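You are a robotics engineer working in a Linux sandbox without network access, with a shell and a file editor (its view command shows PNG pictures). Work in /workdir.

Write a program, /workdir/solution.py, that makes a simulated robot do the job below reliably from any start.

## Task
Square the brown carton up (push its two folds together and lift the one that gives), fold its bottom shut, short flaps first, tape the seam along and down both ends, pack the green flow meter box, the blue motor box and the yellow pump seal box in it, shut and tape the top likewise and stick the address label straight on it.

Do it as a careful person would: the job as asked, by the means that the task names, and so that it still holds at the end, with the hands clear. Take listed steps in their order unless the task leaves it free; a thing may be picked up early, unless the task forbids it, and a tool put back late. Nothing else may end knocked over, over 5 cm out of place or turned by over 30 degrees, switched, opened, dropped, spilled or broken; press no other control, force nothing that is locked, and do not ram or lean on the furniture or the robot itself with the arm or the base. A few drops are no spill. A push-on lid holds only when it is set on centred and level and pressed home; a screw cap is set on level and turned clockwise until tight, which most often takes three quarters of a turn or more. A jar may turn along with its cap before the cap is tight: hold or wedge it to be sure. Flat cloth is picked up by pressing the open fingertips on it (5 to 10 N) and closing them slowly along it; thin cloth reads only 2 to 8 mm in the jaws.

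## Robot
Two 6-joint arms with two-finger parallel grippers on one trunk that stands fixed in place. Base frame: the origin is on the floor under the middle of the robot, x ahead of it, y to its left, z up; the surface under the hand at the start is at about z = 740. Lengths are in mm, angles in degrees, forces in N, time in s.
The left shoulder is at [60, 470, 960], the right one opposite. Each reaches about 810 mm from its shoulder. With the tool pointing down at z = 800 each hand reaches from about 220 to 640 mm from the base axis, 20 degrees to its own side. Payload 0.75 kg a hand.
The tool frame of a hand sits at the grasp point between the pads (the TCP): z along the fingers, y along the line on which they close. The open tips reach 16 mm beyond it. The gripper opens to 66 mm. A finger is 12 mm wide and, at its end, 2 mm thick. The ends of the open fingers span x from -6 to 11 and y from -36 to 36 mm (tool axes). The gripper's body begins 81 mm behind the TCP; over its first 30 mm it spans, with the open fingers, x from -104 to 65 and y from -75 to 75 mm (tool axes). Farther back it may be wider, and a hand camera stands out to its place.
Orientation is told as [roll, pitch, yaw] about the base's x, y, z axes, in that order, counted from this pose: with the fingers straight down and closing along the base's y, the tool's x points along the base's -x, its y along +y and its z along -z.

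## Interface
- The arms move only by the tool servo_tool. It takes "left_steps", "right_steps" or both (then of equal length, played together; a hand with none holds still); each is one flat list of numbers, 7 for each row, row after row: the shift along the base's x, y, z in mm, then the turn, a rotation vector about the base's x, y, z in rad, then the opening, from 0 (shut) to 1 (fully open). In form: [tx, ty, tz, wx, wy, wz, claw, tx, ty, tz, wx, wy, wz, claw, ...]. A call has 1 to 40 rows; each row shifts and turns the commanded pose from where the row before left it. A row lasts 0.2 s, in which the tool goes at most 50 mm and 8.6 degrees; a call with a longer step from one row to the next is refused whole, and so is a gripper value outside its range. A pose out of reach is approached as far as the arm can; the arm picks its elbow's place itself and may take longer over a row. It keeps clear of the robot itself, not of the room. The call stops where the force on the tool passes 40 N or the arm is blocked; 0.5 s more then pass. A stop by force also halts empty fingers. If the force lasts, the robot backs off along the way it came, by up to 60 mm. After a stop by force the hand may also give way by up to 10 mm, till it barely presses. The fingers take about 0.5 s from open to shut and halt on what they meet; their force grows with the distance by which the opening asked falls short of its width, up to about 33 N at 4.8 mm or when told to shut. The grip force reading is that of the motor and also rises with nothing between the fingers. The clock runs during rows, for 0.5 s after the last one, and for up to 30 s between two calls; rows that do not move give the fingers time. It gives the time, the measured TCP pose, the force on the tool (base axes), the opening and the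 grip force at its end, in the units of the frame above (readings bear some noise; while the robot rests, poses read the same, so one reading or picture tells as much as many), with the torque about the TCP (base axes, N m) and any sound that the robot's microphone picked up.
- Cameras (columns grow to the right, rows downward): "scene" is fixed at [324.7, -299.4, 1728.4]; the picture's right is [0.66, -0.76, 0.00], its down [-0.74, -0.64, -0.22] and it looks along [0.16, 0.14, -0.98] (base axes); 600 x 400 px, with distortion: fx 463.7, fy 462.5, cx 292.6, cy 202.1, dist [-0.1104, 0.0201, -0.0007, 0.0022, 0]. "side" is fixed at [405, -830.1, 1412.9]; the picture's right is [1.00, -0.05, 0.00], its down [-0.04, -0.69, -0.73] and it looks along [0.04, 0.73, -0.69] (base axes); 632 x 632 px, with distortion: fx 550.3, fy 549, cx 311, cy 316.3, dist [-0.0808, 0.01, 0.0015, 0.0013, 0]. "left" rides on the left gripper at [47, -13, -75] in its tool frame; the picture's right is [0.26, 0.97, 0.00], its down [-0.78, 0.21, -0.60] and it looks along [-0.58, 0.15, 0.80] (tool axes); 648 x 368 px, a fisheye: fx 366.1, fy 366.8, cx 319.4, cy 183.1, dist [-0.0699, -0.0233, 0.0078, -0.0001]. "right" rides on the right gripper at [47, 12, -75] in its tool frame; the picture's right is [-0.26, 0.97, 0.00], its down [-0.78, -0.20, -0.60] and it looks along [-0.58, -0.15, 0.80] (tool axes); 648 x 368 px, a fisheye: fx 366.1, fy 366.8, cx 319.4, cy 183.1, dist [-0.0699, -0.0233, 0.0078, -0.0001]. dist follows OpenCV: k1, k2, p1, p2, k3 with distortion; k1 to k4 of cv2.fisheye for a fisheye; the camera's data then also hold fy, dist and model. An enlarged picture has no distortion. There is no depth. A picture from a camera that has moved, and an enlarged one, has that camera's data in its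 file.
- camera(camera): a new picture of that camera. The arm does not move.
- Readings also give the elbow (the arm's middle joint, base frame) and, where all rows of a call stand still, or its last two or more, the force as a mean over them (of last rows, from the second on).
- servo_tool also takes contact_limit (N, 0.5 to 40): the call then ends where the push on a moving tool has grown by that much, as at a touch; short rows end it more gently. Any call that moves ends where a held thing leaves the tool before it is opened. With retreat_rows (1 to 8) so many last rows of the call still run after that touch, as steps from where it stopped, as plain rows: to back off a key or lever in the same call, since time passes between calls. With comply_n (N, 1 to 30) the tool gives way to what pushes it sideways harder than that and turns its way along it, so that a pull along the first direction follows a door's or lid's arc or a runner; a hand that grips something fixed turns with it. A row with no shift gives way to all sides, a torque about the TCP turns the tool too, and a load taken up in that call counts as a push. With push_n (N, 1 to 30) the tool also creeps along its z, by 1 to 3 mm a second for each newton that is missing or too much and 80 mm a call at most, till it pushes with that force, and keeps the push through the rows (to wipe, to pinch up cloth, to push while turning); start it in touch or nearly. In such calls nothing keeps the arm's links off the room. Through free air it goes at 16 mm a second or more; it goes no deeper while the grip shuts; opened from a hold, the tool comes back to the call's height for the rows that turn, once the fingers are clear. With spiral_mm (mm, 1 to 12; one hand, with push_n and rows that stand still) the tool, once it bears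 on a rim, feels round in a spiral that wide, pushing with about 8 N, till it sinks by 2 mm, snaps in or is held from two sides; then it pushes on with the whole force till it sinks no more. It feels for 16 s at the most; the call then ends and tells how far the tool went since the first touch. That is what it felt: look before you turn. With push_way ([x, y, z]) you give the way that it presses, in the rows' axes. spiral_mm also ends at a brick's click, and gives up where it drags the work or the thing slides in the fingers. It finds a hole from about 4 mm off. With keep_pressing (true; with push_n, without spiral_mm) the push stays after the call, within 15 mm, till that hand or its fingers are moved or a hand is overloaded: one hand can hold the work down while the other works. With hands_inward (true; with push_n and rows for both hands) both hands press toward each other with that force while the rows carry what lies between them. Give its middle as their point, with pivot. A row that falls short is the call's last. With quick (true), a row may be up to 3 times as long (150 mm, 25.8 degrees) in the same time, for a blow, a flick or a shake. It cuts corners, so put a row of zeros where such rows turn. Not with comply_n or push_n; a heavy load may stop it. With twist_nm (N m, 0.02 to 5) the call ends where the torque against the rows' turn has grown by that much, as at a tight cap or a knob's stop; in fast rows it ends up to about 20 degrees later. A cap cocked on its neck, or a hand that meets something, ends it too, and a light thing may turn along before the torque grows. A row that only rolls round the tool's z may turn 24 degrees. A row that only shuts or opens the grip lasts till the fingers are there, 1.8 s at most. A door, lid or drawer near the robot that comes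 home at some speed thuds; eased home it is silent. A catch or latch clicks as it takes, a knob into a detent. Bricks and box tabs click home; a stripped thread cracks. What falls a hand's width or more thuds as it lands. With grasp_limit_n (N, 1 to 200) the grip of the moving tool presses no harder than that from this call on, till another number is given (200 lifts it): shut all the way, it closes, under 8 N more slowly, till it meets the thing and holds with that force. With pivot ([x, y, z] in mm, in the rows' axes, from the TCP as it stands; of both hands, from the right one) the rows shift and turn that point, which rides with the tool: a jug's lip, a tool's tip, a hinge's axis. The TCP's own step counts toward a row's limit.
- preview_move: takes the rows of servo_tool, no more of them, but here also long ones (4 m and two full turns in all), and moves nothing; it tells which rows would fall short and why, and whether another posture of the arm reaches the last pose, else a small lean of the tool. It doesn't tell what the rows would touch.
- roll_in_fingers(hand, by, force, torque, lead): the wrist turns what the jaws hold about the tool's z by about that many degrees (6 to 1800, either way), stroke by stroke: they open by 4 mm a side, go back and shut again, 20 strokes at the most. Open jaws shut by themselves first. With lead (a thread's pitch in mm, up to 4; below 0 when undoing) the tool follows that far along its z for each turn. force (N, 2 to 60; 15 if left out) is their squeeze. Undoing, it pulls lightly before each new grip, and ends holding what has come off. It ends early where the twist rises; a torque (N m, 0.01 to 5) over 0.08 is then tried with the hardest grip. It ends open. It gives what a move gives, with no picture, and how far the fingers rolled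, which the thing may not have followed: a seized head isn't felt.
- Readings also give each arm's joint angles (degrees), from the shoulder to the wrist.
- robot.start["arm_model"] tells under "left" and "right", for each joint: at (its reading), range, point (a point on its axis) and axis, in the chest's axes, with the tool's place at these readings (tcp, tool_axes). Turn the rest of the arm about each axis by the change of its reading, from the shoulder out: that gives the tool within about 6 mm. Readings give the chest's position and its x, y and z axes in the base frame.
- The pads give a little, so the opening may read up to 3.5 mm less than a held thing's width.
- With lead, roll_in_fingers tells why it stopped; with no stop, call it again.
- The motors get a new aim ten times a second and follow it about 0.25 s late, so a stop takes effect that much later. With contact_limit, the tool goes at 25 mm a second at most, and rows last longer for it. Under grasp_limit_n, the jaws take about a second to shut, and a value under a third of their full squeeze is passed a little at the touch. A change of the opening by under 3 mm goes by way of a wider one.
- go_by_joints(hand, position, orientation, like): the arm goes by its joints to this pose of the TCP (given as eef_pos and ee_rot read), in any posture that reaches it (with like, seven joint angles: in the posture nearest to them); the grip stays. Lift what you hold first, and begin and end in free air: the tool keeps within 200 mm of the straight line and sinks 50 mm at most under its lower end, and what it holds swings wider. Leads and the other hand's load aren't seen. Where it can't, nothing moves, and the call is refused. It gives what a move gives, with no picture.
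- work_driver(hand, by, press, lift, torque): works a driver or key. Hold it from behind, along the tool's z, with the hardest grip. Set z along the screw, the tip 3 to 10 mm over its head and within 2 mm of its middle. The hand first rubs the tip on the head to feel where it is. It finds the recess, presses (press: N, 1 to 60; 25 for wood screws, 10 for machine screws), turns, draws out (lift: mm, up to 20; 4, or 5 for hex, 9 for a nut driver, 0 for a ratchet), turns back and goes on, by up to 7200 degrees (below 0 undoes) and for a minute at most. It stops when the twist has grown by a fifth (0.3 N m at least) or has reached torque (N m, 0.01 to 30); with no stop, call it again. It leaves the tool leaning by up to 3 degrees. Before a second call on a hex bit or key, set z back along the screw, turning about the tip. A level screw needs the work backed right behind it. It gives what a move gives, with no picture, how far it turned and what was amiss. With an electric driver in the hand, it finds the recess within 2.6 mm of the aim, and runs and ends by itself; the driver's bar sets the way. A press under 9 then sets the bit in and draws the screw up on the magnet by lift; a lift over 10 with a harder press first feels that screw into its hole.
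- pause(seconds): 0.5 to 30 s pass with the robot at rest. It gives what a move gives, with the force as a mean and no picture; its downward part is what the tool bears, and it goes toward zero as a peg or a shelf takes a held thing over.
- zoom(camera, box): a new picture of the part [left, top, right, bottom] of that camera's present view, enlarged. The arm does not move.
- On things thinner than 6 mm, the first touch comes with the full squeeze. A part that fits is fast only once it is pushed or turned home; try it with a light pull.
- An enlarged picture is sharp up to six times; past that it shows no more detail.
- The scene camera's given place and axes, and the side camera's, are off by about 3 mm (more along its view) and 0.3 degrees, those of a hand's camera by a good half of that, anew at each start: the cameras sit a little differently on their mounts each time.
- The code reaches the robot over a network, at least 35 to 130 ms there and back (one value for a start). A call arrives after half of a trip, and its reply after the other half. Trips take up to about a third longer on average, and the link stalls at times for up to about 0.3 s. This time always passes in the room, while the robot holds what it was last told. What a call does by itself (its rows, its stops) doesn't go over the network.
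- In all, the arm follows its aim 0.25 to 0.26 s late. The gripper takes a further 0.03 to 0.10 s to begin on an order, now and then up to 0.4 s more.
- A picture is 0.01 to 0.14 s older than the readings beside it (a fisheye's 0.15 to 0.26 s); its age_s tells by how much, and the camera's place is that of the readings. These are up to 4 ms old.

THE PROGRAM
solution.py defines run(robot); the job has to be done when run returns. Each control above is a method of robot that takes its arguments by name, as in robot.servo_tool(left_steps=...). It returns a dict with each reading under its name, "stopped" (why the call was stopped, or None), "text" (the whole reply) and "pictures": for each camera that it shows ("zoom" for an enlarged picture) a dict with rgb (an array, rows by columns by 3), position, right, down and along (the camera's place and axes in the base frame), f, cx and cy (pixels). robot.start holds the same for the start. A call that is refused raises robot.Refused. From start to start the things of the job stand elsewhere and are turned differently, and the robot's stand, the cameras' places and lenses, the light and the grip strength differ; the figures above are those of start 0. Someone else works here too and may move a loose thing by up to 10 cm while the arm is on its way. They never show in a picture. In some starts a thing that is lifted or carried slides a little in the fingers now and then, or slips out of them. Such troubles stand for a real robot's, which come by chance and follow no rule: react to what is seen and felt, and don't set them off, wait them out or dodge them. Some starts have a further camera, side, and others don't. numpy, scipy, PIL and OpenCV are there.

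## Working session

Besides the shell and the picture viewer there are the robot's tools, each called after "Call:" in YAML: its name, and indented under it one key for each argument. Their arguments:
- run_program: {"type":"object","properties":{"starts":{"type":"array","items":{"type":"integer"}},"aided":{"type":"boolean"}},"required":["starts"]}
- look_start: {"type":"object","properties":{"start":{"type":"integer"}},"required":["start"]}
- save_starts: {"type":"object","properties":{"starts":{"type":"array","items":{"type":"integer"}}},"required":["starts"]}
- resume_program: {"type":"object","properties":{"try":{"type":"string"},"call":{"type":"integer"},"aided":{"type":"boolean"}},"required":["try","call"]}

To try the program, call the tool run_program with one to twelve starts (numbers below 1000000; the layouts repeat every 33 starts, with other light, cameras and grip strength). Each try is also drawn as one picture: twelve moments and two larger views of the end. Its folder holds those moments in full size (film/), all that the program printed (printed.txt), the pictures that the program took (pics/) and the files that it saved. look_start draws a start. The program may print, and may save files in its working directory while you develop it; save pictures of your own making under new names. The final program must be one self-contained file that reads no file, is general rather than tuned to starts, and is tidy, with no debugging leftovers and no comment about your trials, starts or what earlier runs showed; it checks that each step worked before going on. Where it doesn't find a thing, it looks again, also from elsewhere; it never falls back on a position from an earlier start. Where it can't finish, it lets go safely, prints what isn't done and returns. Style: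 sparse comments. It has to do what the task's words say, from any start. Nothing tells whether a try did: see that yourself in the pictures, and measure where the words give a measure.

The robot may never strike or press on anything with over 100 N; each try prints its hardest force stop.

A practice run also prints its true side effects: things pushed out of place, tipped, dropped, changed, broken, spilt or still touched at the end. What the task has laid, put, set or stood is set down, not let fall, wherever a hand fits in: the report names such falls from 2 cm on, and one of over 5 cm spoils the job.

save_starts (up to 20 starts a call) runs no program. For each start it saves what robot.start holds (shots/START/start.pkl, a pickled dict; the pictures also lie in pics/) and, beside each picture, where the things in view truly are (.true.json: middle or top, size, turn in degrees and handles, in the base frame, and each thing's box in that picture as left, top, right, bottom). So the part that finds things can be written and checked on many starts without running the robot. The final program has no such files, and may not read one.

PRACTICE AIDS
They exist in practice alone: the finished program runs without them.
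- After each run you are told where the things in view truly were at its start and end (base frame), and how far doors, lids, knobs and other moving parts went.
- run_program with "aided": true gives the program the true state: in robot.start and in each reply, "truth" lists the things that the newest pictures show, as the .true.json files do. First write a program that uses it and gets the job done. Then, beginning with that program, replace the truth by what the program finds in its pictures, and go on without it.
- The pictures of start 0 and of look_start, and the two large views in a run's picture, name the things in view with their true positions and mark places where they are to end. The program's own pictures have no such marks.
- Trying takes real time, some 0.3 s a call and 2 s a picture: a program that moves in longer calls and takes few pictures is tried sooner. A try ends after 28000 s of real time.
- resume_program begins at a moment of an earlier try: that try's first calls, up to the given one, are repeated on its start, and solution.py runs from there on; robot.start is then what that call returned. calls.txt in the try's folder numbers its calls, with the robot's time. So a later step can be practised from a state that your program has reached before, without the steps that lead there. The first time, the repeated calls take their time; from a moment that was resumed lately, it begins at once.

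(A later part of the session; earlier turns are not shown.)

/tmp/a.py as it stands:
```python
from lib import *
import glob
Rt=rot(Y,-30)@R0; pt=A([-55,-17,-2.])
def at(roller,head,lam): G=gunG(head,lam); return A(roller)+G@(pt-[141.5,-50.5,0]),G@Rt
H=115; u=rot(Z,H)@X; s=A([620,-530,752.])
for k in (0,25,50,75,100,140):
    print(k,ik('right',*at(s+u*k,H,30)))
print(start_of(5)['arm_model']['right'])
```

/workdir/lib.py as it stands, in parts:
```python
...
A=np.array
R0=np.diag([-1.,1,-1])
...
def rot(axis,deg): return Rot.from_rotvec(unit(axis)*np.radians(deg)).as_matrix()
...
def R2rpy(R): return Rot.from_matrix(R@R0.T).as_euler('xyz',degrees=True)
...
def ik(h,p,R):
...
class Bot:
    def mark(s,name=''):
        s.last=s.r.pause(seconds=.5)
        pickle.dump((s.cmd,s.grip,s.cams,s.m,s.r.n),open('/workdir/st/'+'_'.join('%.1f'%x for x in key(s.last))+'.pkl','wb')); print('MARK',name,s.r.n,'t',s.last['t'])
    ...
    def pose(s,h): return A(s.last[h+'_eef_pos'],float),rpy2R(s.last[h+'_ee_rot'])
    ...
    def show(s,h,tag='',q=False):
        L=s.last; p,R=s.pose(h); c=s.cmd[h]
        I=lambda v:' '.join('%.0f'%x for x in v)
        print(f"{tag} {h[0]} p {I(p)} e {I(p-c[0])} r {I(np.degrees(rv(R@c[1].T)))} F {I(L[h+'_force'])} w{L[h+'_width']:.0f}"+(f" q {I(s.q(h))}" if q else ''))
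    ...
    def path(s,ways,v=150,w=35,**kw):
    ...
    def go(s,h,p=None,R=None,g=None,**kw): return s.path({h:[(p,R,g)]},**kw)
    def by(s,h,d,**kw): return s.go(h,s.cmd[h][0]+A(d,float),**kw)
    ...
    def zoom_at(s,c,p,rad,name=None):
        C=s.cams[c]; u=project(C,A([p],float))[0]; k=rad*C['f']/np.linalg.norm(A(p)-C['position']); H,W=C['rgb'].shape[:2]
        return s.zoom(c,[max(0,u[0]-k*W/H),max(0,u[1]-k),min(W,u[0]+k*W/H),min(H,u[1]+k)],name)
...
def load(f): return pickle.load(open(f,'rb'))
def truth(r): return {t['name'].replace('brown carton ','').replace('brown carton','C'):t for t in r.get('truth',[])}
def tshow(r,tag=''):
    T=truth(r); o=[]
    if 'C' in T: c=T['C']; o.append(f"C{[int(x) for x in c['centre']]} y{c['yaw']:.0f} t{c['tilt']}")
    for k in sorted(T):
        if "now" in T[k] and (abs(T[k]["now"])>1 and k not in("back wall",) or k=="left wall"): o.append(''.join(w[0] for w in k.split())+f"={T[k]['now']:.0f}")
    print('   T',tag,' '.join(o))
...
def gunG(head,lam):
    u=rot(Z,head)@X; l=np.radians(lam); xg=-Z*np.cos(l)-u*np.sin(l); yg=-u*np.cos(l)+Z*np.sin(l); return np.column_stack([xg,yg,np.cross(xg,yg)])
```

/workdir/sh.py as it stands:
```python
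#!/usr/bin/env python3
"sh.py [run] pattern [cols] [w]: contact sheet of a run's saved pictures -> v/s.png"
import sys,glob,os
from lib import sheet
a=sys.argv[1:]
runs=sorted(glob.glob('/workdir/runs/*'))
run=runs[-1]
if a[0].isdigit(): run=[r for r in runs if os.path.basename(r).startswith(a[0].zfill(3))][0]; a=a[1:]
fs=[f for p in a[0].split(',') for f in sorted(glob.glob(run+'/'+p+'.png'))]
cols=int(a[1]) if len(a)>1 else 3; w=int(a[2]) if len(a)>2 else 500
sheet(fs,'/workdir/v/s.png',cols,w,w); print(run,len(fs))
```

View /workdir/runs/015_start5/film.png

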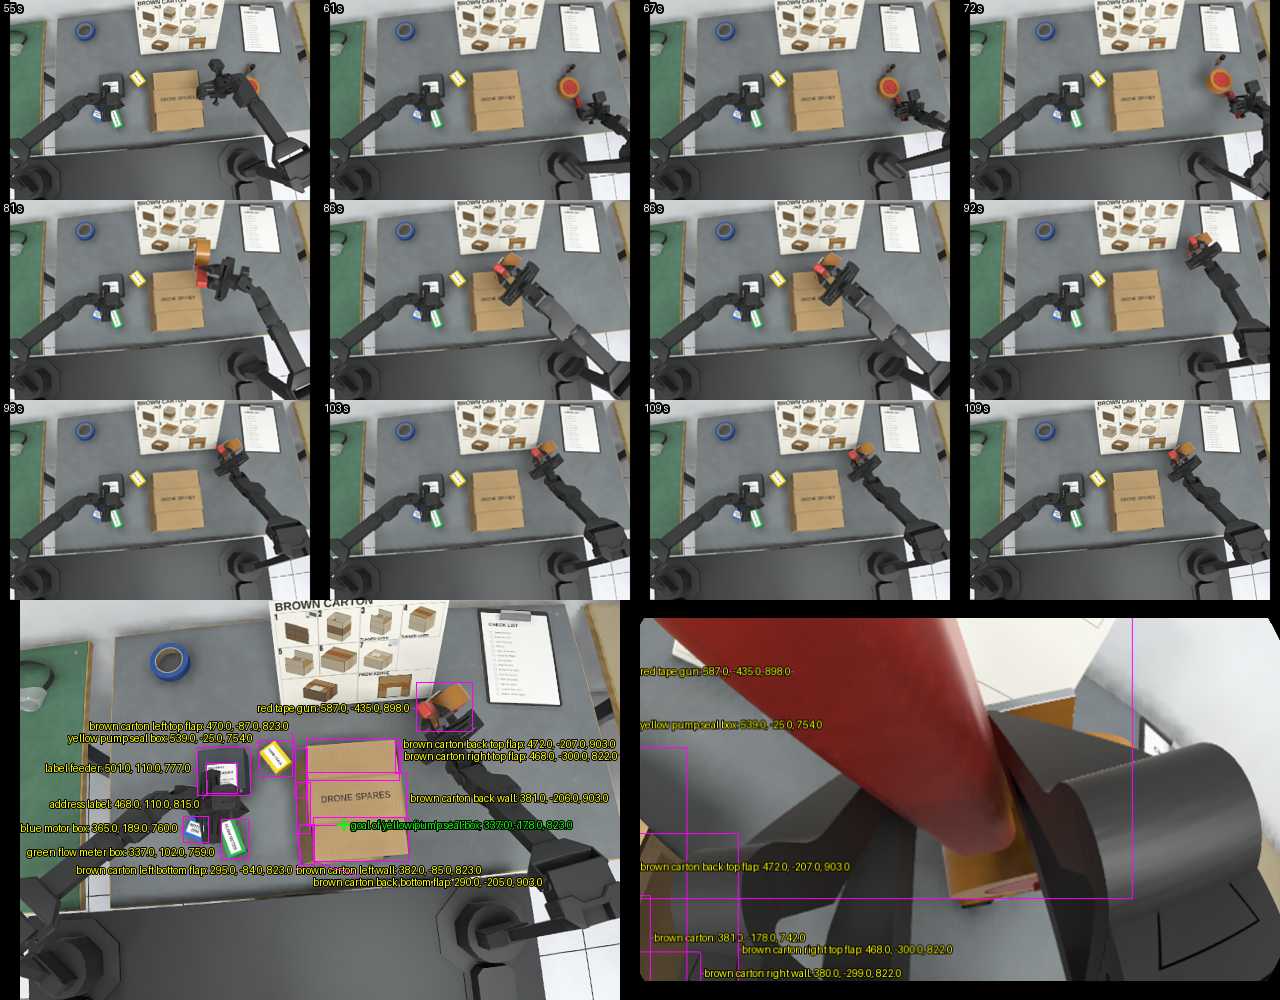

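```bash
cd /workdir && echo $PYTHONPATH; cat > py <<'E'
#!/bin/bash
PYTHONPATH=/workdir:$PYTHONPATH exec python3 "$@"
E
chmod +x py; ./py /tmp/a.py
```

```text
0 [array([ -3.91,  15.64, 118.06, 145.82,  20.84,  -6.91]), array([ -3.91,  15.64, 118.06, -34.18, -20.84, 173.09])]
25 [array([ -0.26,  14.04, 120.68, 155.73,  20.44, -14.78]), array([ -0.26,  14.04, 120.68, -24.27, -20.44, 165.22])]
50 [array([  3.61,  12.64, 122.91, 166.18,  20.34, -23.  ]), array([  3.61,  12.64, 122.91, -13.82, -20.34, 157.  ])]
75 [array([  7.71,  11.47, 124.76, 176.95,  20.6 , -31.35]), array([  7.71,  11.47, 124.76,  -3.05, -20.6 , 148.65])]
100 [array([  12.  ,   10.55,  126.21, -172.27,   21.24,  -39.56]), array([ 12.  ,  10.55, 126.21,   7.73, -21.24, 140.44])]
140 [array([  19.15,    9.62,  127.64, -155.83,   23.07,  -51.64]), array([ 19.15,   9.62, 127.64,  24.17, -23.07, 128.36])]
{'at': [26.0, 6.88, 0.0, 95.64, 0.03, 78.67, 25.72], 'range': [[-175.0, 175.0], [-104.0, 70.0], [0.0, 0.0], [2.0, 178.0], [-175.0, 175.0], [-105.0, 126.0], [-175.0, 175.0]], 'point': [[60.0, -470.0, -48.0], [60.0, -470.0, 0.0], [60.0, -470.0, 0.0], [145.4, -428.3, 290.7], [320.9, -342.7, 247.4], [408.6, -299.9, 225.7], [406.7, -300.8, 121.0]], 'axis': [[0.0, 0.0, 1.0], [-0.4384, 0.8988, 0.0], [0.0, 0.0, 0.0], [-0.4384, 0.8988, 0.0], [0.8774, 0.428, -0.2167], [-0.4383, 0.8988, 0.0006], [-0.0189, -0.0086, -0.9998]], 'slides': [False, False, False, False, False, False, False], 'tcp': [404.9, -301.7, 26.0], 'tool_axes': [[-0.9998, -0.004, 0.0181], [-0.0041, 1.0, -0.0085], [-0.0181, -0.0086, -0.9998]]}
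```

```bash
cd /workdir
cat >> lib.py <<'E'
def _goj(s,h,p,R,q):
    s.last=s.r.go_by_joints(hand=h,position=[float(x) for x in p],orientation=[float(x) for x in R2rpy(R)],like=[float(x) for x in np.insert(q,2,0)])
    s.cmd[h]=(A(p,float),R)
    if s.last['stopped']: print('STOP',s.last['stopped']); s.cmd[h]=s.pose(h)
Bot.goj=_goj
E
cat > /tmp/a.py <<'E'
from lib import *
Rt=rot(Y,-30)@R0; pt=A([-55,-17,-2.])
def at(roller,head,lam): G=gunG(head,lam); return A(roller)+G@(pt-[141.5,-50.5,0]),G@Rt
for H,s in ((135,A([600,-640,752.])),(150,A([600,-600,752.])),(180,A([620,-560,752.]))):
  u=rot(Z,H)@X
  for k,l in ((0,30),(50,30),(100,30),(140,30),(140,50),(140,70)):
    print(H,k,l,ik('right',*at(s+u*k,H,l)))
E
./py /tmp/a.py; python3 - <<'E'
import pickle
for n in (5,):
    s=pickle.load(open(f'/workdir/shots/{n}/start.pkl','rb'))
    for c,P in s['pictures'].items(): print(c,P['position'],P['along'])
E
```

```text
135 0 30 [array([-31.68,  21.06, 108.97,  86.6 ,  51.86,  24.3 ]), array([ -31.68,   21.06,  108.97,  -93.4 ,  -51.86, -155.7 ])]
135 50 30 [array([-29.76,  14.16, 120.48,  91.58,  50.37,  18.41]), array([ -29.76,   14.16,  120.48,  -88.42,  -50.37, -161.59])]
135 100 30 [array([-27.23,   7.37, 131.05,  96.74,  48.9 ,  13.3 ]), array([ -27.23,    7.37,  131.05,  -83.26,  -48.9 , -166.7 ])]
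135 140 30 [array([-24.53,   1.85, 138.95, 101.14,  47.54,   9.78]), array([ -24.53,    1.85,  138.95,  -78.86,  -47.54, -170.22])]
135 140 50 [array([-14.92,   5.28, 156.54, 138.36,  57.03, -41.35]), array([-14.92,   5.28, 156.54, -41.64, -57.03, 138.65])]
135 140 70 [array([ -1.34,  35.09, 162.4 , 162.28,  96.82, -77.83]), array([ -1.34,  35.09, 162.4 , -17.72, -96.82, 102.17])]
150 0 30 [array([-31.87,  24.02, 103.85,  76.75,  63.85,  24.79]), array([ -31.87,   24.02,  103.85, -103.25,  -63.85, -155.21])]
150 50 30 [array([-32.13,  16.81, 116.14,  79.09,  62.98,  19.19]), array([ -32.13,   16.81,  116.14, -100.91,  -62.98, -160.81])]
150 100 30 [array([-32.47,   9.75, 127.44,  81.02,  62.48,  14.44]), array([ -32.47,    9.75,  127.44,  -98.98,  -62.48, -165.56])]
150 140 30 [array([-32.83,   4.  , 135.95,  82.2 ,  62.32,  11.32]), array([ -32.83,    4.  ,  135.95,  -97.8 ,  -62.32, -168.68])]
150 140 50 [array([-34.13,   5.97, 155.21, 102.57,  65.96, -34.57]), array([-34.13,   5.97, 155.21, -77.43, -65.96, 145.43])]
150 140 70 [array([-36.15,  35.7 , 163.25, 114.2 ,  87.7 , -89.99]), array([-36.15,  35.7 , 163.25, -65.8 , -87.7 ,  90.01])]
180 0 30 [array([-30.62,  40.22,  74.38,  60.79,  91.45,  28.01]), array([ -30.62,   40.22,   74.38, -119.21,  -91.45, -151.99])]
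180 50 30 [array([-33.73,  32.75,  88.23,  59.22,  90.64,  21.11]), array([ -33.73,   32.75,   88.23, -120.78,  -90.64, -158.89])]
180 100 30 [array([-37.44,  26.35,  99.76,  57.1 ,  90.56,  15.13]), array([ -37.44,   26.35,   99.76, -122.9 ,  -90.56, -164.87])]
180 140 30 [array([-40.94,  21.75, 107.79,  54.9 ,  90.94,  10.73]), array([ -40.94,   21.75,  107.79, -125.1 ,  -90.94, -169.27])]
180 140 50 [array([-50.58,  22.03, 123.53,  57.79,  88.61, -23.64]), array([ -50.58,   22.03,  123.53, -122.21,  -88.61,  156.36])]
180 140 70 [array([-59.62,  34.53, 129.4 ,  57.52,  88.66, -58.8 ]), array([ -59.62,   34.53,  129.4 , -122.48,  -88.66,  121.2 ])]
scene [ 206.2  -92.7 1790.8] [ 0.1948 -0.0174 -0.9807]
right [ 358.8 -288.8 1062.2] [ 0.5623 -0.1581 -0.8117]
left [ 290.    94.1 1058.8] [ 0.5672  0.164  -0.807 ]
side [-558.1  861.9 1846. ] [ 0.5464 -0.6015 -0.5827]
```

```bash
cd /workdir && tail -8 lib.py && cat > solution.py <<'E'
import sys; sys.path.insert(0,'/workdir')
from lib import *
def run(robot):
    b=Bot(robot); h='right'; Rt,pt=b.m['Rt'],b.m['pt']
    def at(roller,head,lam): G=gunG(head,lam); return A(roller)+G@(pt-[141.5,-50.5,0]),G@Rt
    def chk(tag,pic=None):
        if pic: b.zoom_at('scene',[540,-590,780],150,pic)
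        b.show(h,tag,q=True)
        if 'sound' in b.last['text'].lower(): print(b.last['text'][-300:])
    H=150; u=rot(Z,H)@X; s=A([600,-620,752.])
    b.path({h:[at([560,-480,980],H,30),at(s+Z*200,H,30),at(s+Z*45,H,30)]},v=100); chk('above','a0')
    b.by(h,[0,0,-60],contact_limit=5,v=25); chk('touch')
    dz=(b.cmd[h][0]-at(s,H,30)[0])[2]; print(dz); s[2]+=dz-6
    b.go(h,*at(s,H,30)); chk('press')
    b.go(h,*at(s+u*50,H,30),v=40); chk('drag')
    b.go(h,*at(s+u*100,H,30),v=40); chk('drag','a2')
    b.mark('a')
    b.go(h,*at(s+u*130+Z*30,H,30),v=40); chk('lift','a3')
    b.go(h,*at(s+u*140,H,30),v=40); chk('down','a4')
    b.mark('b')
    for lam in (45,55,65):
        b.go(h,*at(s+u*140,H,lam),v=40); chk(lam,'a5_%d'%lam)
    b.go(h,*at(s+u*170+Z*50,H,65),v=40); chk('off','a6')
    b.go(h,*at(s+u*170+Z*150+Y*100,H,30),v=60); chk('off','a7')
    print(list(truth(b.pic_reply)))
E
```

```text
    return A(out)
def gunG(head,lam):
    u=rot(Z,head)@X; l=np.radians(lam); xg=-Z*np.cos(l)-u*np.sin(l); yg=-u*np.cos(l)+Z*np.sin(l); return np.column_stack([xg,yg,np.cross(xg,yg)])
def _goj(s,h,p,R,q):
    s.last=s.r.go_by_joints(hand=h,position=[float(x) for x in p],orientation=[float(x) for x in R2rpy(R)],like=[float(x) for x in np.insert(q,2,0)])
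    s.cmd[h]=(A(p,float),R)
    if s.last['stopped']: print('STOP',s.last['stopped']); s.cmd[h]=s.pose(h)
Bot.goj=_goj
```

Call:
resume_program:
  try: "014_start5"
  call: 59
  aided: true

```text
start 5: the program ran to its end; ended at 119 s after 23 calls; force stops 0; side effects: pk gun is still touched; picture: runs/016_start5/film.png
truly, at the start (base frame, mm): brown carton middle [380.0, -180.0, 742.0], turned -90.0 degrees; green flow meter box middle [337.0, 102.0, 759.0], turned -162.0 degrees; brown carton inside top [335.0, -180.0, 823.0], turned -90.0 degrees; blue motor box middle [365.0, 189.0, 760.0], turned -115.0 degrees; yellow pump seal box middle [535.0, -29.0, 754.0], turned -147.0 degrees; address label middle [468.0, 110.0, 815.0], turned -90.0 degrees; brown carton back wall middle [380.0, -340.0, 751.0], turned to 178.0 degrees (shut 90.0, open 0.0); brown carton back top flap middle [471.0, -340.0, 751.0], turned to 0.0 degrees (shut 90.0, open 0.0); brown carton back bottom flap middle [289.0, -340.0, 751.0], turned to 0.0 degrees (shut 90.0, open 0.0); label feeder middle [501.0, 110.0, 777.0], turned -90.0 degrees; brown carton left wall middle [380.0, -155.0, 748.0], turned to 2.0 degrees (shut 90.0, open 0.0); brown carton front top flap middle [471.0, -180.0, 742.0], turned to 0.0 degrees (shut 90.0, open 0.0); brown carton left top flap middle [467.0, -155.0, 748.0], turned to 0.0 degrees (shut 90.0, open 0.0); brown carton front bottom flap middle [289.0, -180.0, 742.0], turned to 0.0 degrees (shut 90.0, open 0.0); brown carton left bottom flap middle [293.0, -155.0, 748.0], turned to 0.0 degrees (shut 90.0, open 0.0); red tape gun middle [399.0, -616.0, 769.0], turned 10.0 degrees
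truly, at the end (base frame, mm): brown carton middle [381.0, -178.0, 742.0], turned -91.0 degrees; green flow meter box middle [337.0, 102.0, 759.0], turned -162.0 degrees; brown carton inside top [337.0, -178.0, 823.0], turned -91.0 degrees; blue motor box middle [365.0, 189.0, 760.0], turned -115.0 degrees; yellow pump seal box middle [539.0, -25.0, 754.0], turned -147.0 degrees; address label middle [468.0, 110.0, 815.0], turned -90.0 degrees; red tape gun middle [436.0, -420.0, 1037.0], turned -22.0 degrees; brown carton left wall middle [382.0, -85.0, 823.0], turned to 79.9 degrees (shut 90.0, open 0.0); brown carton left bottom flap middle [295.0, -84.0, 823.0], turned to 0.0 degrees (shut 90.0, open 0.0); brown carton left top flap middle [470.0, -87.0, 823.0], turned to 1.3 degrees (shut 90.0, open 0.0); label feeder middle [501.0, 110.0, 777.0], turned -90.0 degrees; brown carton back wall middle [381.0, -206.0, 903.0], turned to 100.1 degrees (shut 90.0, open 0.0); brown carton back bottom flap middle [290.0, -205.0, 903.0], turned to 0.0 degrees (shut 90.0, open 0.0); brown carton back top flap middle [472.0, -207.0, 903.0], turned to 0.0 degrees (shut 90.0, open 0.0); brown carton right wall middle [380.0, -299.0, 822.0], turned to 79.9 degrees (shut 90.0, open 0.0); brown carton right top flap middle [468.0, -300.0, 822.0], turned to -0.0 degrees (shut 90.0, open 0.0)
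truly, parts that move: brown carton back wall turns from 90 (shut) to 0 (open) degrees: 178 at the start, 100.1 to 178 on the way, 100.1 at the end; brown carton back top flap turns from 90 (shut) to 0 (open) degrees: 0 at the start, 0 to 0 on the way, 0 at the end; brown carton back bottom flap turns from 90 (shut) to 0 (open) degrees: 0 at the start, 0 to 0 on the way, 0 at the end; brown carton left wall turns from 90 (shut) to 0 (open) degrees: 2 at the start, 2 to 79.9 on the way, 79.9 at the end; brown carton front top flap turns from 90 (shut) to 0 (open) degrees: 0 at the start, 0 to 0.1 on the way, 0.1 at the end; brown carton left top flap turns from 90 (shut) to 0 (open) degrees: 0 at the start, 0 to 1.3 on the way, 1.3 at the end; brown carton front bottom flap turns from 90 (shut) to 0 (open) degrees: 0 at the start, 0 to 0.4 on the way, 0.4 at the end; brown carton left bottom flap turns from 90 (shut) to 0 (open) degrees: 0 at the start, 0 to 0 on the way, 0 at the end
state mismatch 1.0000000000001492
above r p 539 -582 977 e -2 2 -7 r -1 2 -1 F 2 -1 0 w22 q -34 21 99 71 66 34
touch r p 542 -582 933 e 1 2 0 r -1 -0 -1 F 0 1 -3 w22 q -34 26 102 76 64 24
-6.323991843642148
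press r p 542 -582 933 e 1 1 6 r -1 -0 -1 F 3 -2 3 w22 q -34 26 102 76 64 24
drag r p 500 -557 932 e 2 2 6 r -1 -0 -1 F 9 -4 0 w22 q -34 19 114 78 63 18
drag r p 456 -531 933 e 2 2 6 r -1 -0 -1 F 8 -5 0 w22 q -35 12 126 80 63 13
MARK a 67 t 102.3
lift r p 428 -516 953 e -0 3 -3 r -1 2 -1 F 8 -4 -9 w22 q -35 4 131 77 64 18
down r p 419 -511 934 e -1 3 7 r -1 0 -1 F 1 -1 4 w22 q -36 6 135 80 63 11
MARK b 72 t 107.0
45 r p 379 -488 909 e -1 2 6 r -1 1 -1 F 3 -0 3 w22 q -37 5 150 95 64 -22
55 r p 357 -476 887 e 0 1 7 r -0 1 -1 F 3 -1 3 w22 q -39 12 157 103 70 -47
65 r p 339 -465 860 e 1 1 7 r -0 0 -1 F 3 -1 2 w22 q -41 27 161 109 80 -76
off r p 312 -450 908 e 0 2 5 r 0 1 -1 F 4 -1 -13 w22 q -44 7 169 104 76 -63
off r p 390 -400 1072 e -4 -2 -5 r -1 2 -1 F -8 2 -7 w22 q -14 -26 134 69 53 54
['C', 'green flow meter box', 'inside', 'blue motor box', 'yellow pump seal box', 'address label', 'red tape gun', 'left wall', 'left bottom flap', 'left top flap', 'label feeder', 'back wall', 'back bottom flap', 'back top flap', 'right wall', 'right top flap']
```

```bash
cd /workdir && python3 sh.py 'a*' 3 500
```

```text
/workdir/runs/016_start5 9
```

View /workdir/v/s.png

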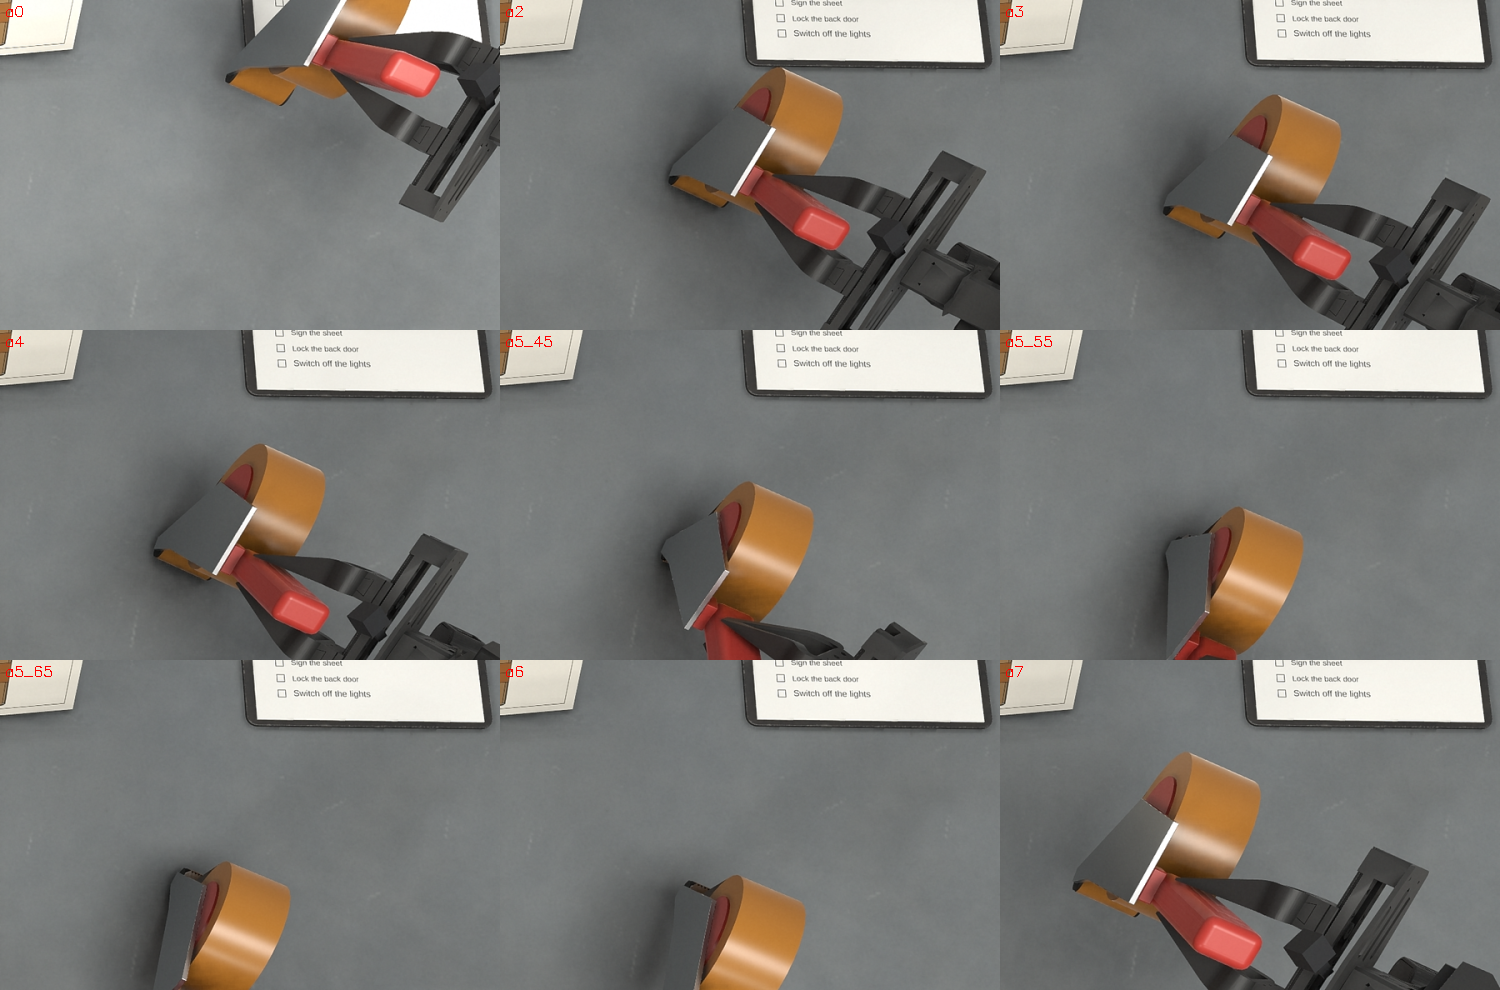

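```bash
cd /workdir && cat runs/014_start5/solution.py; cat runs/014_start5/printed.txt
```

```text
import sys; sys.path.insert(0,'/workdir')
from lib import *
def run(robot):
    b=Bot(robot); h='right'
    c=A([399,-616,769.]); G=rot(Z,10); gam=30; gx=-55
    Rt=rot(Y,-gam)@R0; pt=A([gx,-17,-2.])
    R=G@Rt; p=c+G@pt
    b.path({h:[(b.cmd[h][0]+Z*40,),(p-R[:,2]*110,R,1)]}); b.cam(h,'a0')
    b.go(h,p-R[:,2]*40); b.cam(h,'a1')
    b.go(h,p,v=60); b.go(h,g=0.); b.last=b.r.pause(seconds=1); b.show(h,'grip'); print(b.last['right_finger_force']); b.cam(h,'a2')
    b.m['Rt'],b.m['pt']=Rt,pt
    def chk(tag):
        b.last=b.r.pause(seconds=.5); g=gun_pose(b.last); p,R=b.pose(h); b.show(h,tag,True)
        if g: print('   gun',g[1:3],'centre in tool',(g[0]-p)@R,'handle',(g[3]-p)@R)
    print('nominal',-pt@Rt,(A([-93,-17,0])-pt)@Rt)
    b.cam('scene'); chk('g')
    b.by(h,[0,0,150],v=60); b.cam(h,'a3'); b.cam('scene','a4'); chk('up')
    b.mark('a')
    def at(roller,head,lam):
        u=rot(Z,head)@X; l=np.radians(lam); xg=-Z*np.cos(l)-u*np.sin(l); yg=-u*np.cos(l)+Z*np.sin(l); G=np.column_stack([xg,yg,np.cross(xg,yg)])
        return A(roller)+G@(pt-[141.5,-50.5,0]),G@Rt
    b.path({h:[([420,-500,1050.],rot(Z,50)@G@Rt),at([450,-220,960],135,20)]},v=80,w=25); b.cam(h,'a5'); b.cam('scene','a6'); b.cam('side','a7'); chk('vert')
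    b.mark('b')
state mismatch 0.9999999999998508
grip r p 343 -637 770 e -5 6 3 r 2 -0 0 F -5 4 4 w22
33.0
nominal [-48.63  17.    25.77] [ 31.91   0.   -20.73]
g r p 343 -637 770 e -5 6 3 r 2 -0 0 F -4 4 4 w22 q -46 20 140 82 26 -133
   gun (10.0, 0) centre in tool [-50.08  11.32  31.36] handle [ 30.22  -5.29 -16.45]
up r p 340 -635 908 e -8 7 -9 r 2 1 1 F -0 -0 -11 w22 q -46 -6 134 38 44 -82
   gun (11.0, 4) centre in tool [-51.24  14.42  33.22] handle [ 27.08  -3.14 -17.3 ]
MARK a 52 t 72.4
vert r p 427 -195 1141 e 1 -2 -15 r -3 2 -1 F -6 -8 -8 w22 q 40 -13 107 -13 28 172
   gun (-43.0, 90) centre in tool [-50.73  21.47  34.8 ] handle [ 26.51   5.14 -17.5 ]
MARK b 59 t 86.3
```

```bash
cd /workdir && cat > solution.py <<'E'
import sys; sys.path.insert(0,'/workdir')
from lib import *
def run(robot):
    b=Bot(robot); h='right'
    c=A([399,-616,769.]); G=rot(Z,10); gam=30; gx=-55
    Rt=rot(Y,-gam)@R0; pt=A([gx,-17,-2.]); b.m['Rt'],b.m['pt']=Rt,pt
    R=G@Rt; p=c+G@pt
    b.path({h:[(p-R[:,2]*110+Z*60,R,1),(p-R[:,2]*40,)]})
    b.go(h,p,v=60); b.go(h,g=0.); b.last=b.r.pause(seconds=.5)
    def at(roller,head,lam): G=gunG(head,lam); return A(roller)+G@(pt-[141.5,-50.5,0]),G@Rt
    def chk(tag,pic=None):
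        if pic: b.zoom_at('scene',[420,-340,760],150,pic); b.zoom_at('side',[420,-340,780],130,'s'+pic); tshow(b.pic_reply)
        b.show(h,tag,q=True)
        if 'sound' in b.last['text'].lower(): print(b.last['text'][-300:])
    H=150; u=rot(Z,H)@X; s=A([480,-400,762.])
    b.by(h,[0,0,200]); 
    P=at(s+Z*100,H,30); S=ik(h,*P); print(S); b.goj(h,*P,S[0])
    b.go(h,*at(s+Z*45,H,30)); chk('above')
    b.mark('above')
    b.by(h,[0,0,-60],contact_limit=5,v=25); chk('touch')
    dz=(b.cmd[h][0]-at(s,H,30)[0])[2]; print(dz); s[2]+=dz-8
    b.go(h,*at(s,H,30)); chk('press')
    b.go(h,*at(s+u*50,H,30),v=40); chk('drag')
    b.go(h,*at(s+u*100,H,30),v=40); chk('drag','a2')
    b.m['s']=s; b.mark('a')
    b.go(h,*at(s+u*130+Z*30,H,30),v=40); chk('lift','a3')
    b.go(h,*at(s+u*140,H,30),v=40); chk('down','a4')
    b.mark('b')
E
```

```text
(no output)
```

Call:
run_program:
  starts: [5]
  aided: true

```text
start 5: the program ran to its end; ended at 30 s after 22 calls; force stops 0; side effects: pk gun is still touched; picture: runs/017_start5/film.png
truly, at the start (base frame, mm): brown carton middle [380.0, -180.0, 742.0], turned -90.0 degrees; green flow meter box middle [337.0, 102.0, 759.0], turned -162.0 degrees; brown carton inside top [335.0, -180.0, 823.0], turned -90.0 degrees; blue motor box middle [365.0, 189.0, 760.0], turned -115.0 degrees; yellow pump seal box middle [535.0, -29.0, 754.0], turned -147.0 degrees; address label middle [468.0, 110.0, 815.0], turned -90.0 degrees; brown carton back wall middle [380.0, -340.0, 751.0], turned to 178.0 degrees (shut 90.0, open 0.0); brown carton back top flap middle [471.0, -340.0, 751.0], turned to 0.0 degrees (shut 90.0, open 0.0); brown carton back bottom flap middle [289.0, -340.0, 751.0], turned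 to 0.0 degrees (shut 90.0, open 0.0); label feeder middle [501.0, 110.0, 777.0], turned -90.0 degrees; brown carton left wall middle [380.0, -155.0, 748.0], turned to 2.0 degrees (shut 90.0, open 0.0); brown carton front top flap middle [471.0, -180.0, 742.0], turned to 0.0 degrees (shut 90.0, open 0.0); brown carton left top flap middle [467.0, -155.0, 748.0], turned to 0.0 degrees (shut 90.0, open 0.0); brown carton front bottom flap middle [289.0, -180.0, 742.0], turned to 0.0 degrees (shut 90.0, open 0.0); brown carton left bottom flap middle [293.0, -155.0, 748.0], turned to 0.0 degrees (shut 90.0, open 0.0); red tape gun middle [399.0, -616.0, 769.0], turned 10.0 degrees
truly, at the end (base frame, mm): brown carton middle [380.0, -180.0, 745.0], turned -90.0 degrees; green flow meter box middle [337.0, 102.0, 759.0], turned -162.0 degrees; brown carton inside top [335.0, -183.0, 827.0], turned -90.0 degrees; blue motor box middle [365.0, 189.0, 760.0], turned -115.0 degrees; yellow pump seal box middle [535.0, -29.0, 754.0], turned -147.0 degrees; address label middle [468.0, 110.0, 815.0], turned -90.0 degrees; red tape gun middle [357.0, -316.0, 910.0], turned -15.0 degrees; brown carton back bottom flap middle [289.0, -340.0, 749.0], turned to 0.0 degrees (shut 90.0, open 0.0); brown carton back wall middle [380.0, -340.0, 749.0], turned to 178.0 degrees (shut 90.0, open 0.0); brown carton right bottom flap middle [293.0, -365.0, 742.0], turned to 0.0 degrees (shut 90.0, open 0.0); brown carton front bottom flap middle [289.0, -180.0, 745.0], turned to -0.0 degrees (shut 90.0, open 0.0); brown carton left bottom flap middle [293.0, -155.0, 753.0], turned to 0.0 degrees (shut 90.0, open 0.0); brown carton left wall middle [380.0, -155.0, 753.0], turned to 2.0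 degrees (shut 90.0, open 0.0); brown carton back top flap middle [471.0, -340.0, 749.0], turned to 0.4 degrees (shut 90.0, open 0.0); label feeder middle [501.0, 110.0, 777.0], turned -90.0 degrees; brown carton front top flap middle [471.0, -180.0, 745.0], turned to -0.0 degrees (shut 90.0, open 0.0)
truly, parts that move: brown carton back wall turns from 90 (shut) to 0 (open) degrees: 178 at the start, 178 to 178 on the way, 178 at the end; brown carton back top flap turns from 90 (shut) to 0 (open) degrees: 0 at the start, 0 to 0.5 on the way, 0.4 at the end; brown carton back bottom flap turns from 90 (shut) to 0 (open) degrees: 0 at the start, 0 to 0 on the way, 0 at the end; brown carton left wall turns from 90 (shut) to 0 (open) degrees: 2 at the start, 2 to 2 on the way, 2 at the end; brown carton front top flap turns from 90 (shut) to 0 (open) degrees: 0 at the start, 0 to 0 on the way, -0 at the end; brown carton left top flap turns from 90 (shut) to 0 (open) degrees: 0 at the start, 0 to 0 on the way, 0 at the end; brown carton front bottom flap turns from 90 (shut) to 0 (open) degrees: 0 at the start, 0 to 0 on the way, -0 at the end; brown carton left bottom flap turns from 90 (shut) to 0 (open) degrees: 0 at the start, 0 to 0 on the way, 0 at the end
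[array([ -4.56, -18.69, 133.94,  78.55,  43.5 ,  45.86]), array([  -4.56,  -18.69,  133.94, -101.45,  -43.5 , -134.14])]
above r p 419 -365 987 e -2 -2 -7 r -1 1 -0 F 1 -2 1 w22 q -5 -12 140 91 42 28
MARK above 8 t 15.3
touch r p 422 -366 942 e 1 -2 0 r -1 -0 -0 F 2 -1 -5 w22 q -5 -3 144 106 44 8
-7.023991843642193
press r p 424 -366 941 e 3 -3 7 r -1 -1 -0 F 1 0 5 w22 q -5 -2 144 107 45 6
drag r p 384 -344 941 e 6 -5 7 r -0 -1 -1 F 6 -2 4 w22 q 1 -9 152 115 42 2
   T  C[380, -180, 745] y-90 t2 lw=2
drag r p 341 -317 943 e 6 -3 9 r -0 -1 -0 F 5 -3 4 w22 q 11 -18 160 126 36 -2
MARK a 15 t 24.7
   T  C[380, -180, 742] y-90 t0 lw=2
lift r p 310 -304 961 e 2 -5 -3 r -1 1 -1 F 9 -1 -6 w22 q 20 -30 161 121 24 12
   T  C[380, -180, 745] y-90 t2 lw=2
down r p 306 -296 945 e 6 -3 11 r -0 -2 -0 F 2 -2 8 w22 q 24 -24 164 143 29 -10
MARK b 22 t 29.6
```

```bash
cd /workdir && python3 sh.py 'a*,sa*' 3 500
```

```text
/workdir/runs/017_start5 6
```

View /workdir/v/s.png

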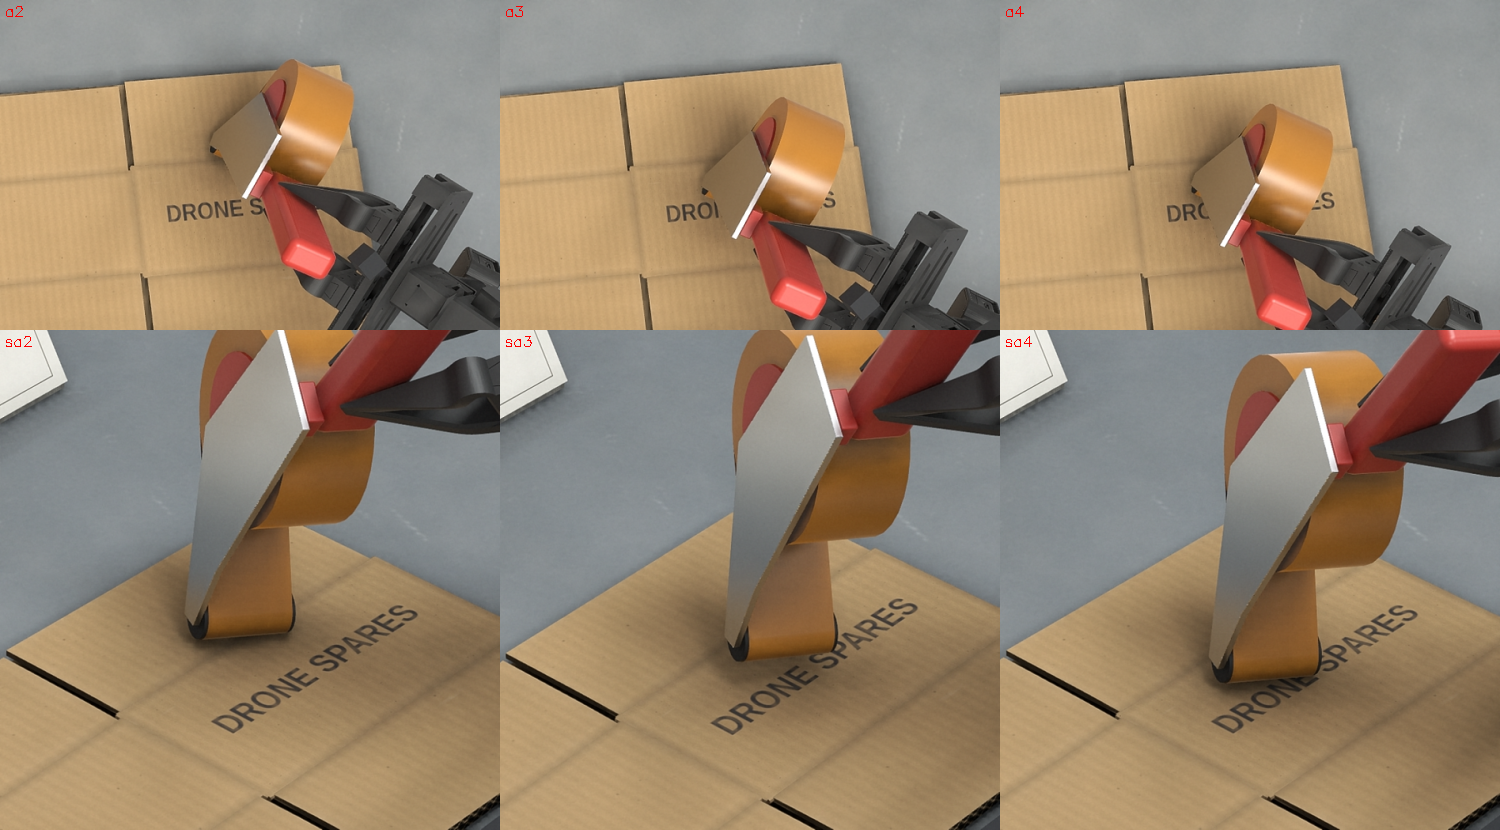

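```bash
cd /workdir && ls runs/00[3-5]*/*.png runs/014*/*.png v/
```

```text
runs/003_start0/film.png
runs/004_start0/film.png
runs/005_start21/a0.png
runs/005_start21/a1.png
runs/005_start21/a2.png
runs/005_start21/a3.png
runs/005_start21/a4.png
runs/005_start21/a5.png
runs/005_start21/a6.png
runs/005_start21/film.png
runs/014_start5/a0.png
runs/014_start5/a1.png
runs/014_start5/a2.png
runs/014_start5/a3.png
runs/014_start5/a4.png
runs/014_start5/a5.png
runs/014_start5/a6.png
runs/014_start5/a7.png
runs/014_start5/film.png

v/:
a.png
b.png
s.png
scene0.png
scene1.png
scene2.png
scene3.png
```

```bash
cd /workdir && python3 sh.py 5 'a*' 3 600
```

```text
/workdir/runs/005_start21 7
```

View /workdir/v/s.png

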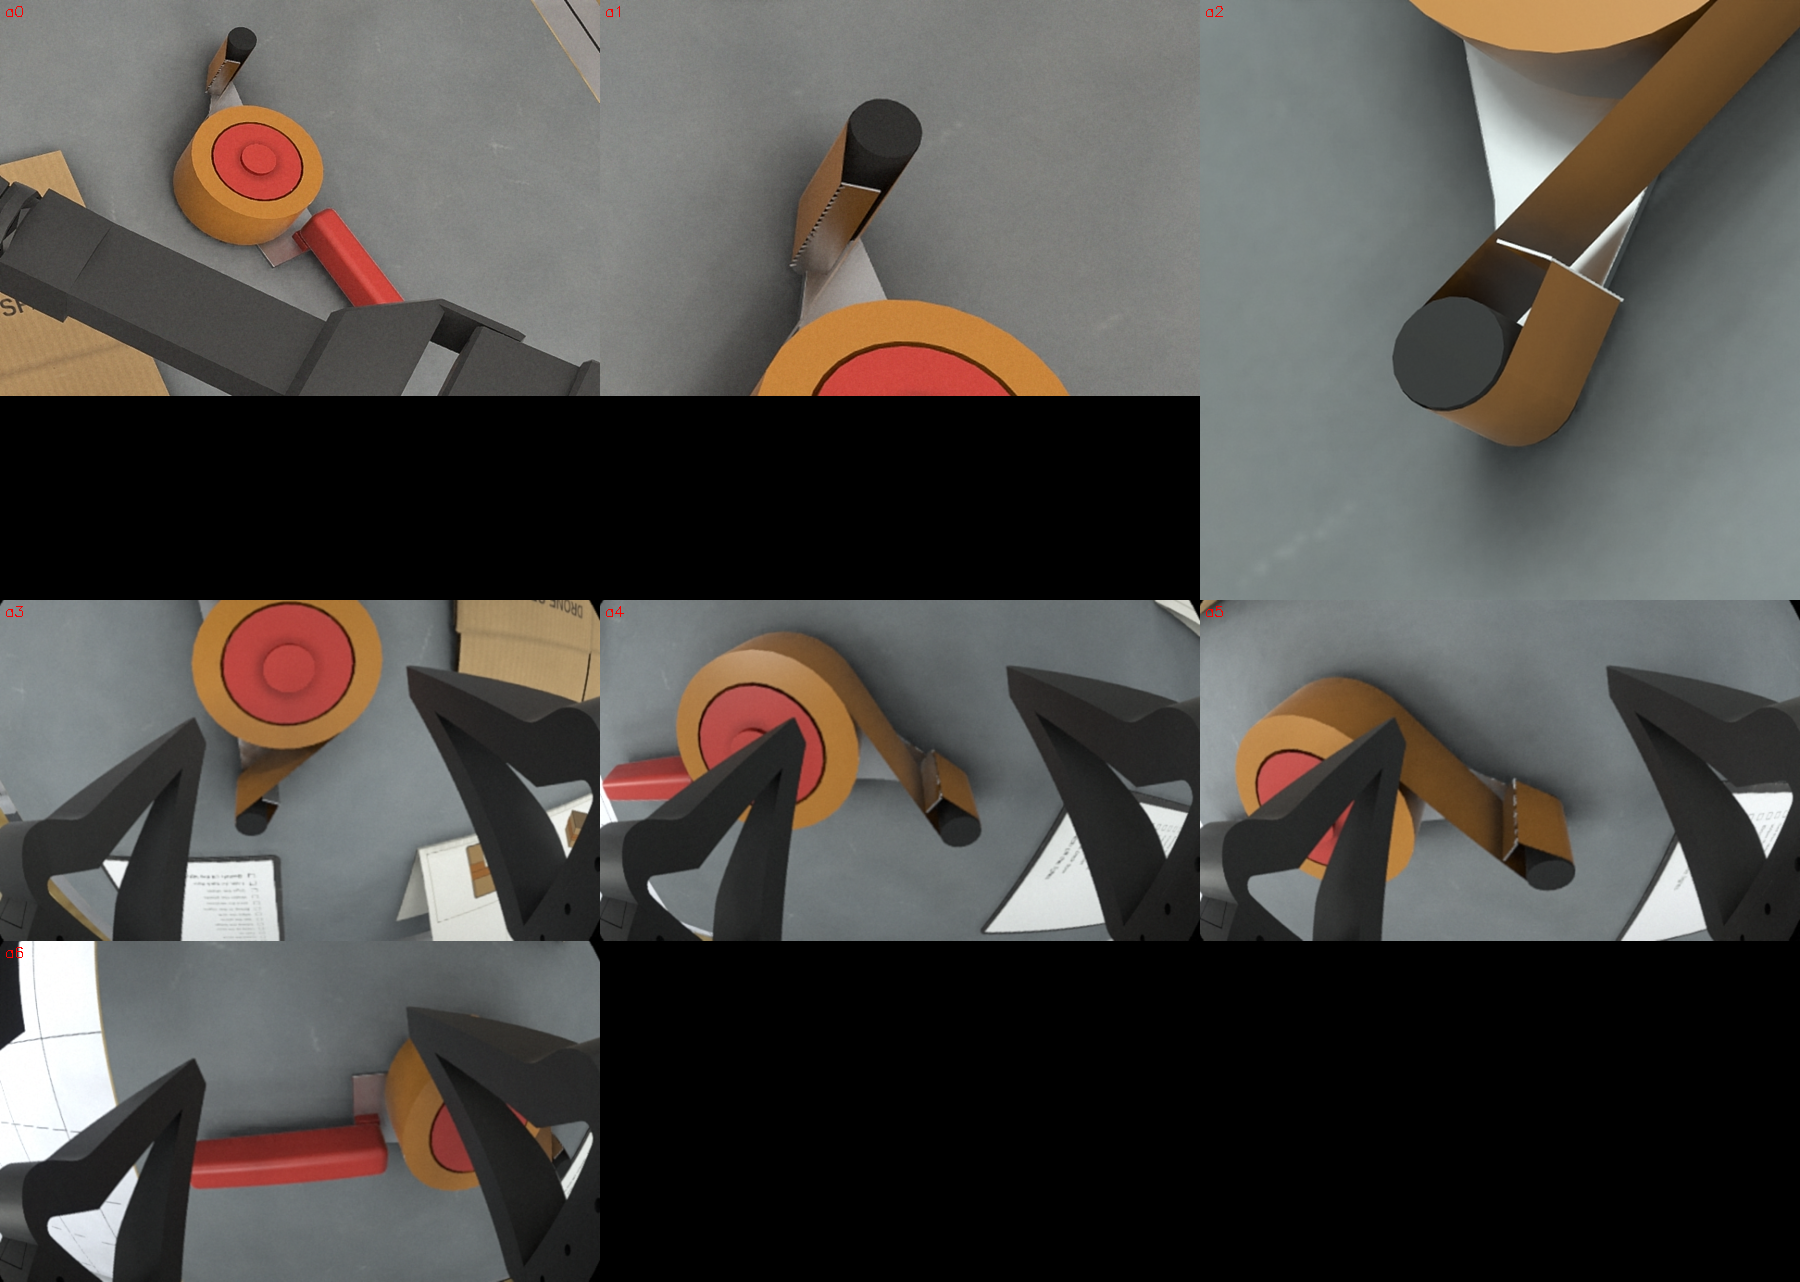

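```bash
cd /workdir && cat > solution.py <<'E'
import sys; sys.path.insert(0,'/workdir')
from lib import *
def run(robot):
    b=Bot(robot); h='right'; Rt,pt=b.m['Rt'],b.m['pt']
    def at(roller,head,lam): G=gunG(head,lam); return A(roller)+G@(pt-[141.5,-50.5,0]),G@Rt
    def chk(tag,pic=None):
        if pic: b.zoom_at('side',[440,-360,790],110,pic); tshow(b.pic_reply)
        b.show(h,tag)
        if 'sound' in b.last['text'].lower(): print(b.last['text'][-300:])
    H=150; u=rot(Z,H)@X; s=A([480,-400,755.])
    for i,(lam,d) in enumerate(((30,22),(0,14),(-30,14),(55,14))):
        b.path({h:[at(s+Z*50,H,lam),at(s+Z*15,H,lam)]})
        b.go(h,*at(s-Z*d,H,lam),v=25); b.last=b.r.pause(seconds=1); chk('press')
        b.go(h,*at(s-Z*d+u*50,H,lam),v=30); chk('drag')
        b.go(h,*at(s+Z*50+u*70,H,lam),v=40); chk('lift','a%d'%i)
        b.mark(str(i))
E
```

```text
(no output)
```

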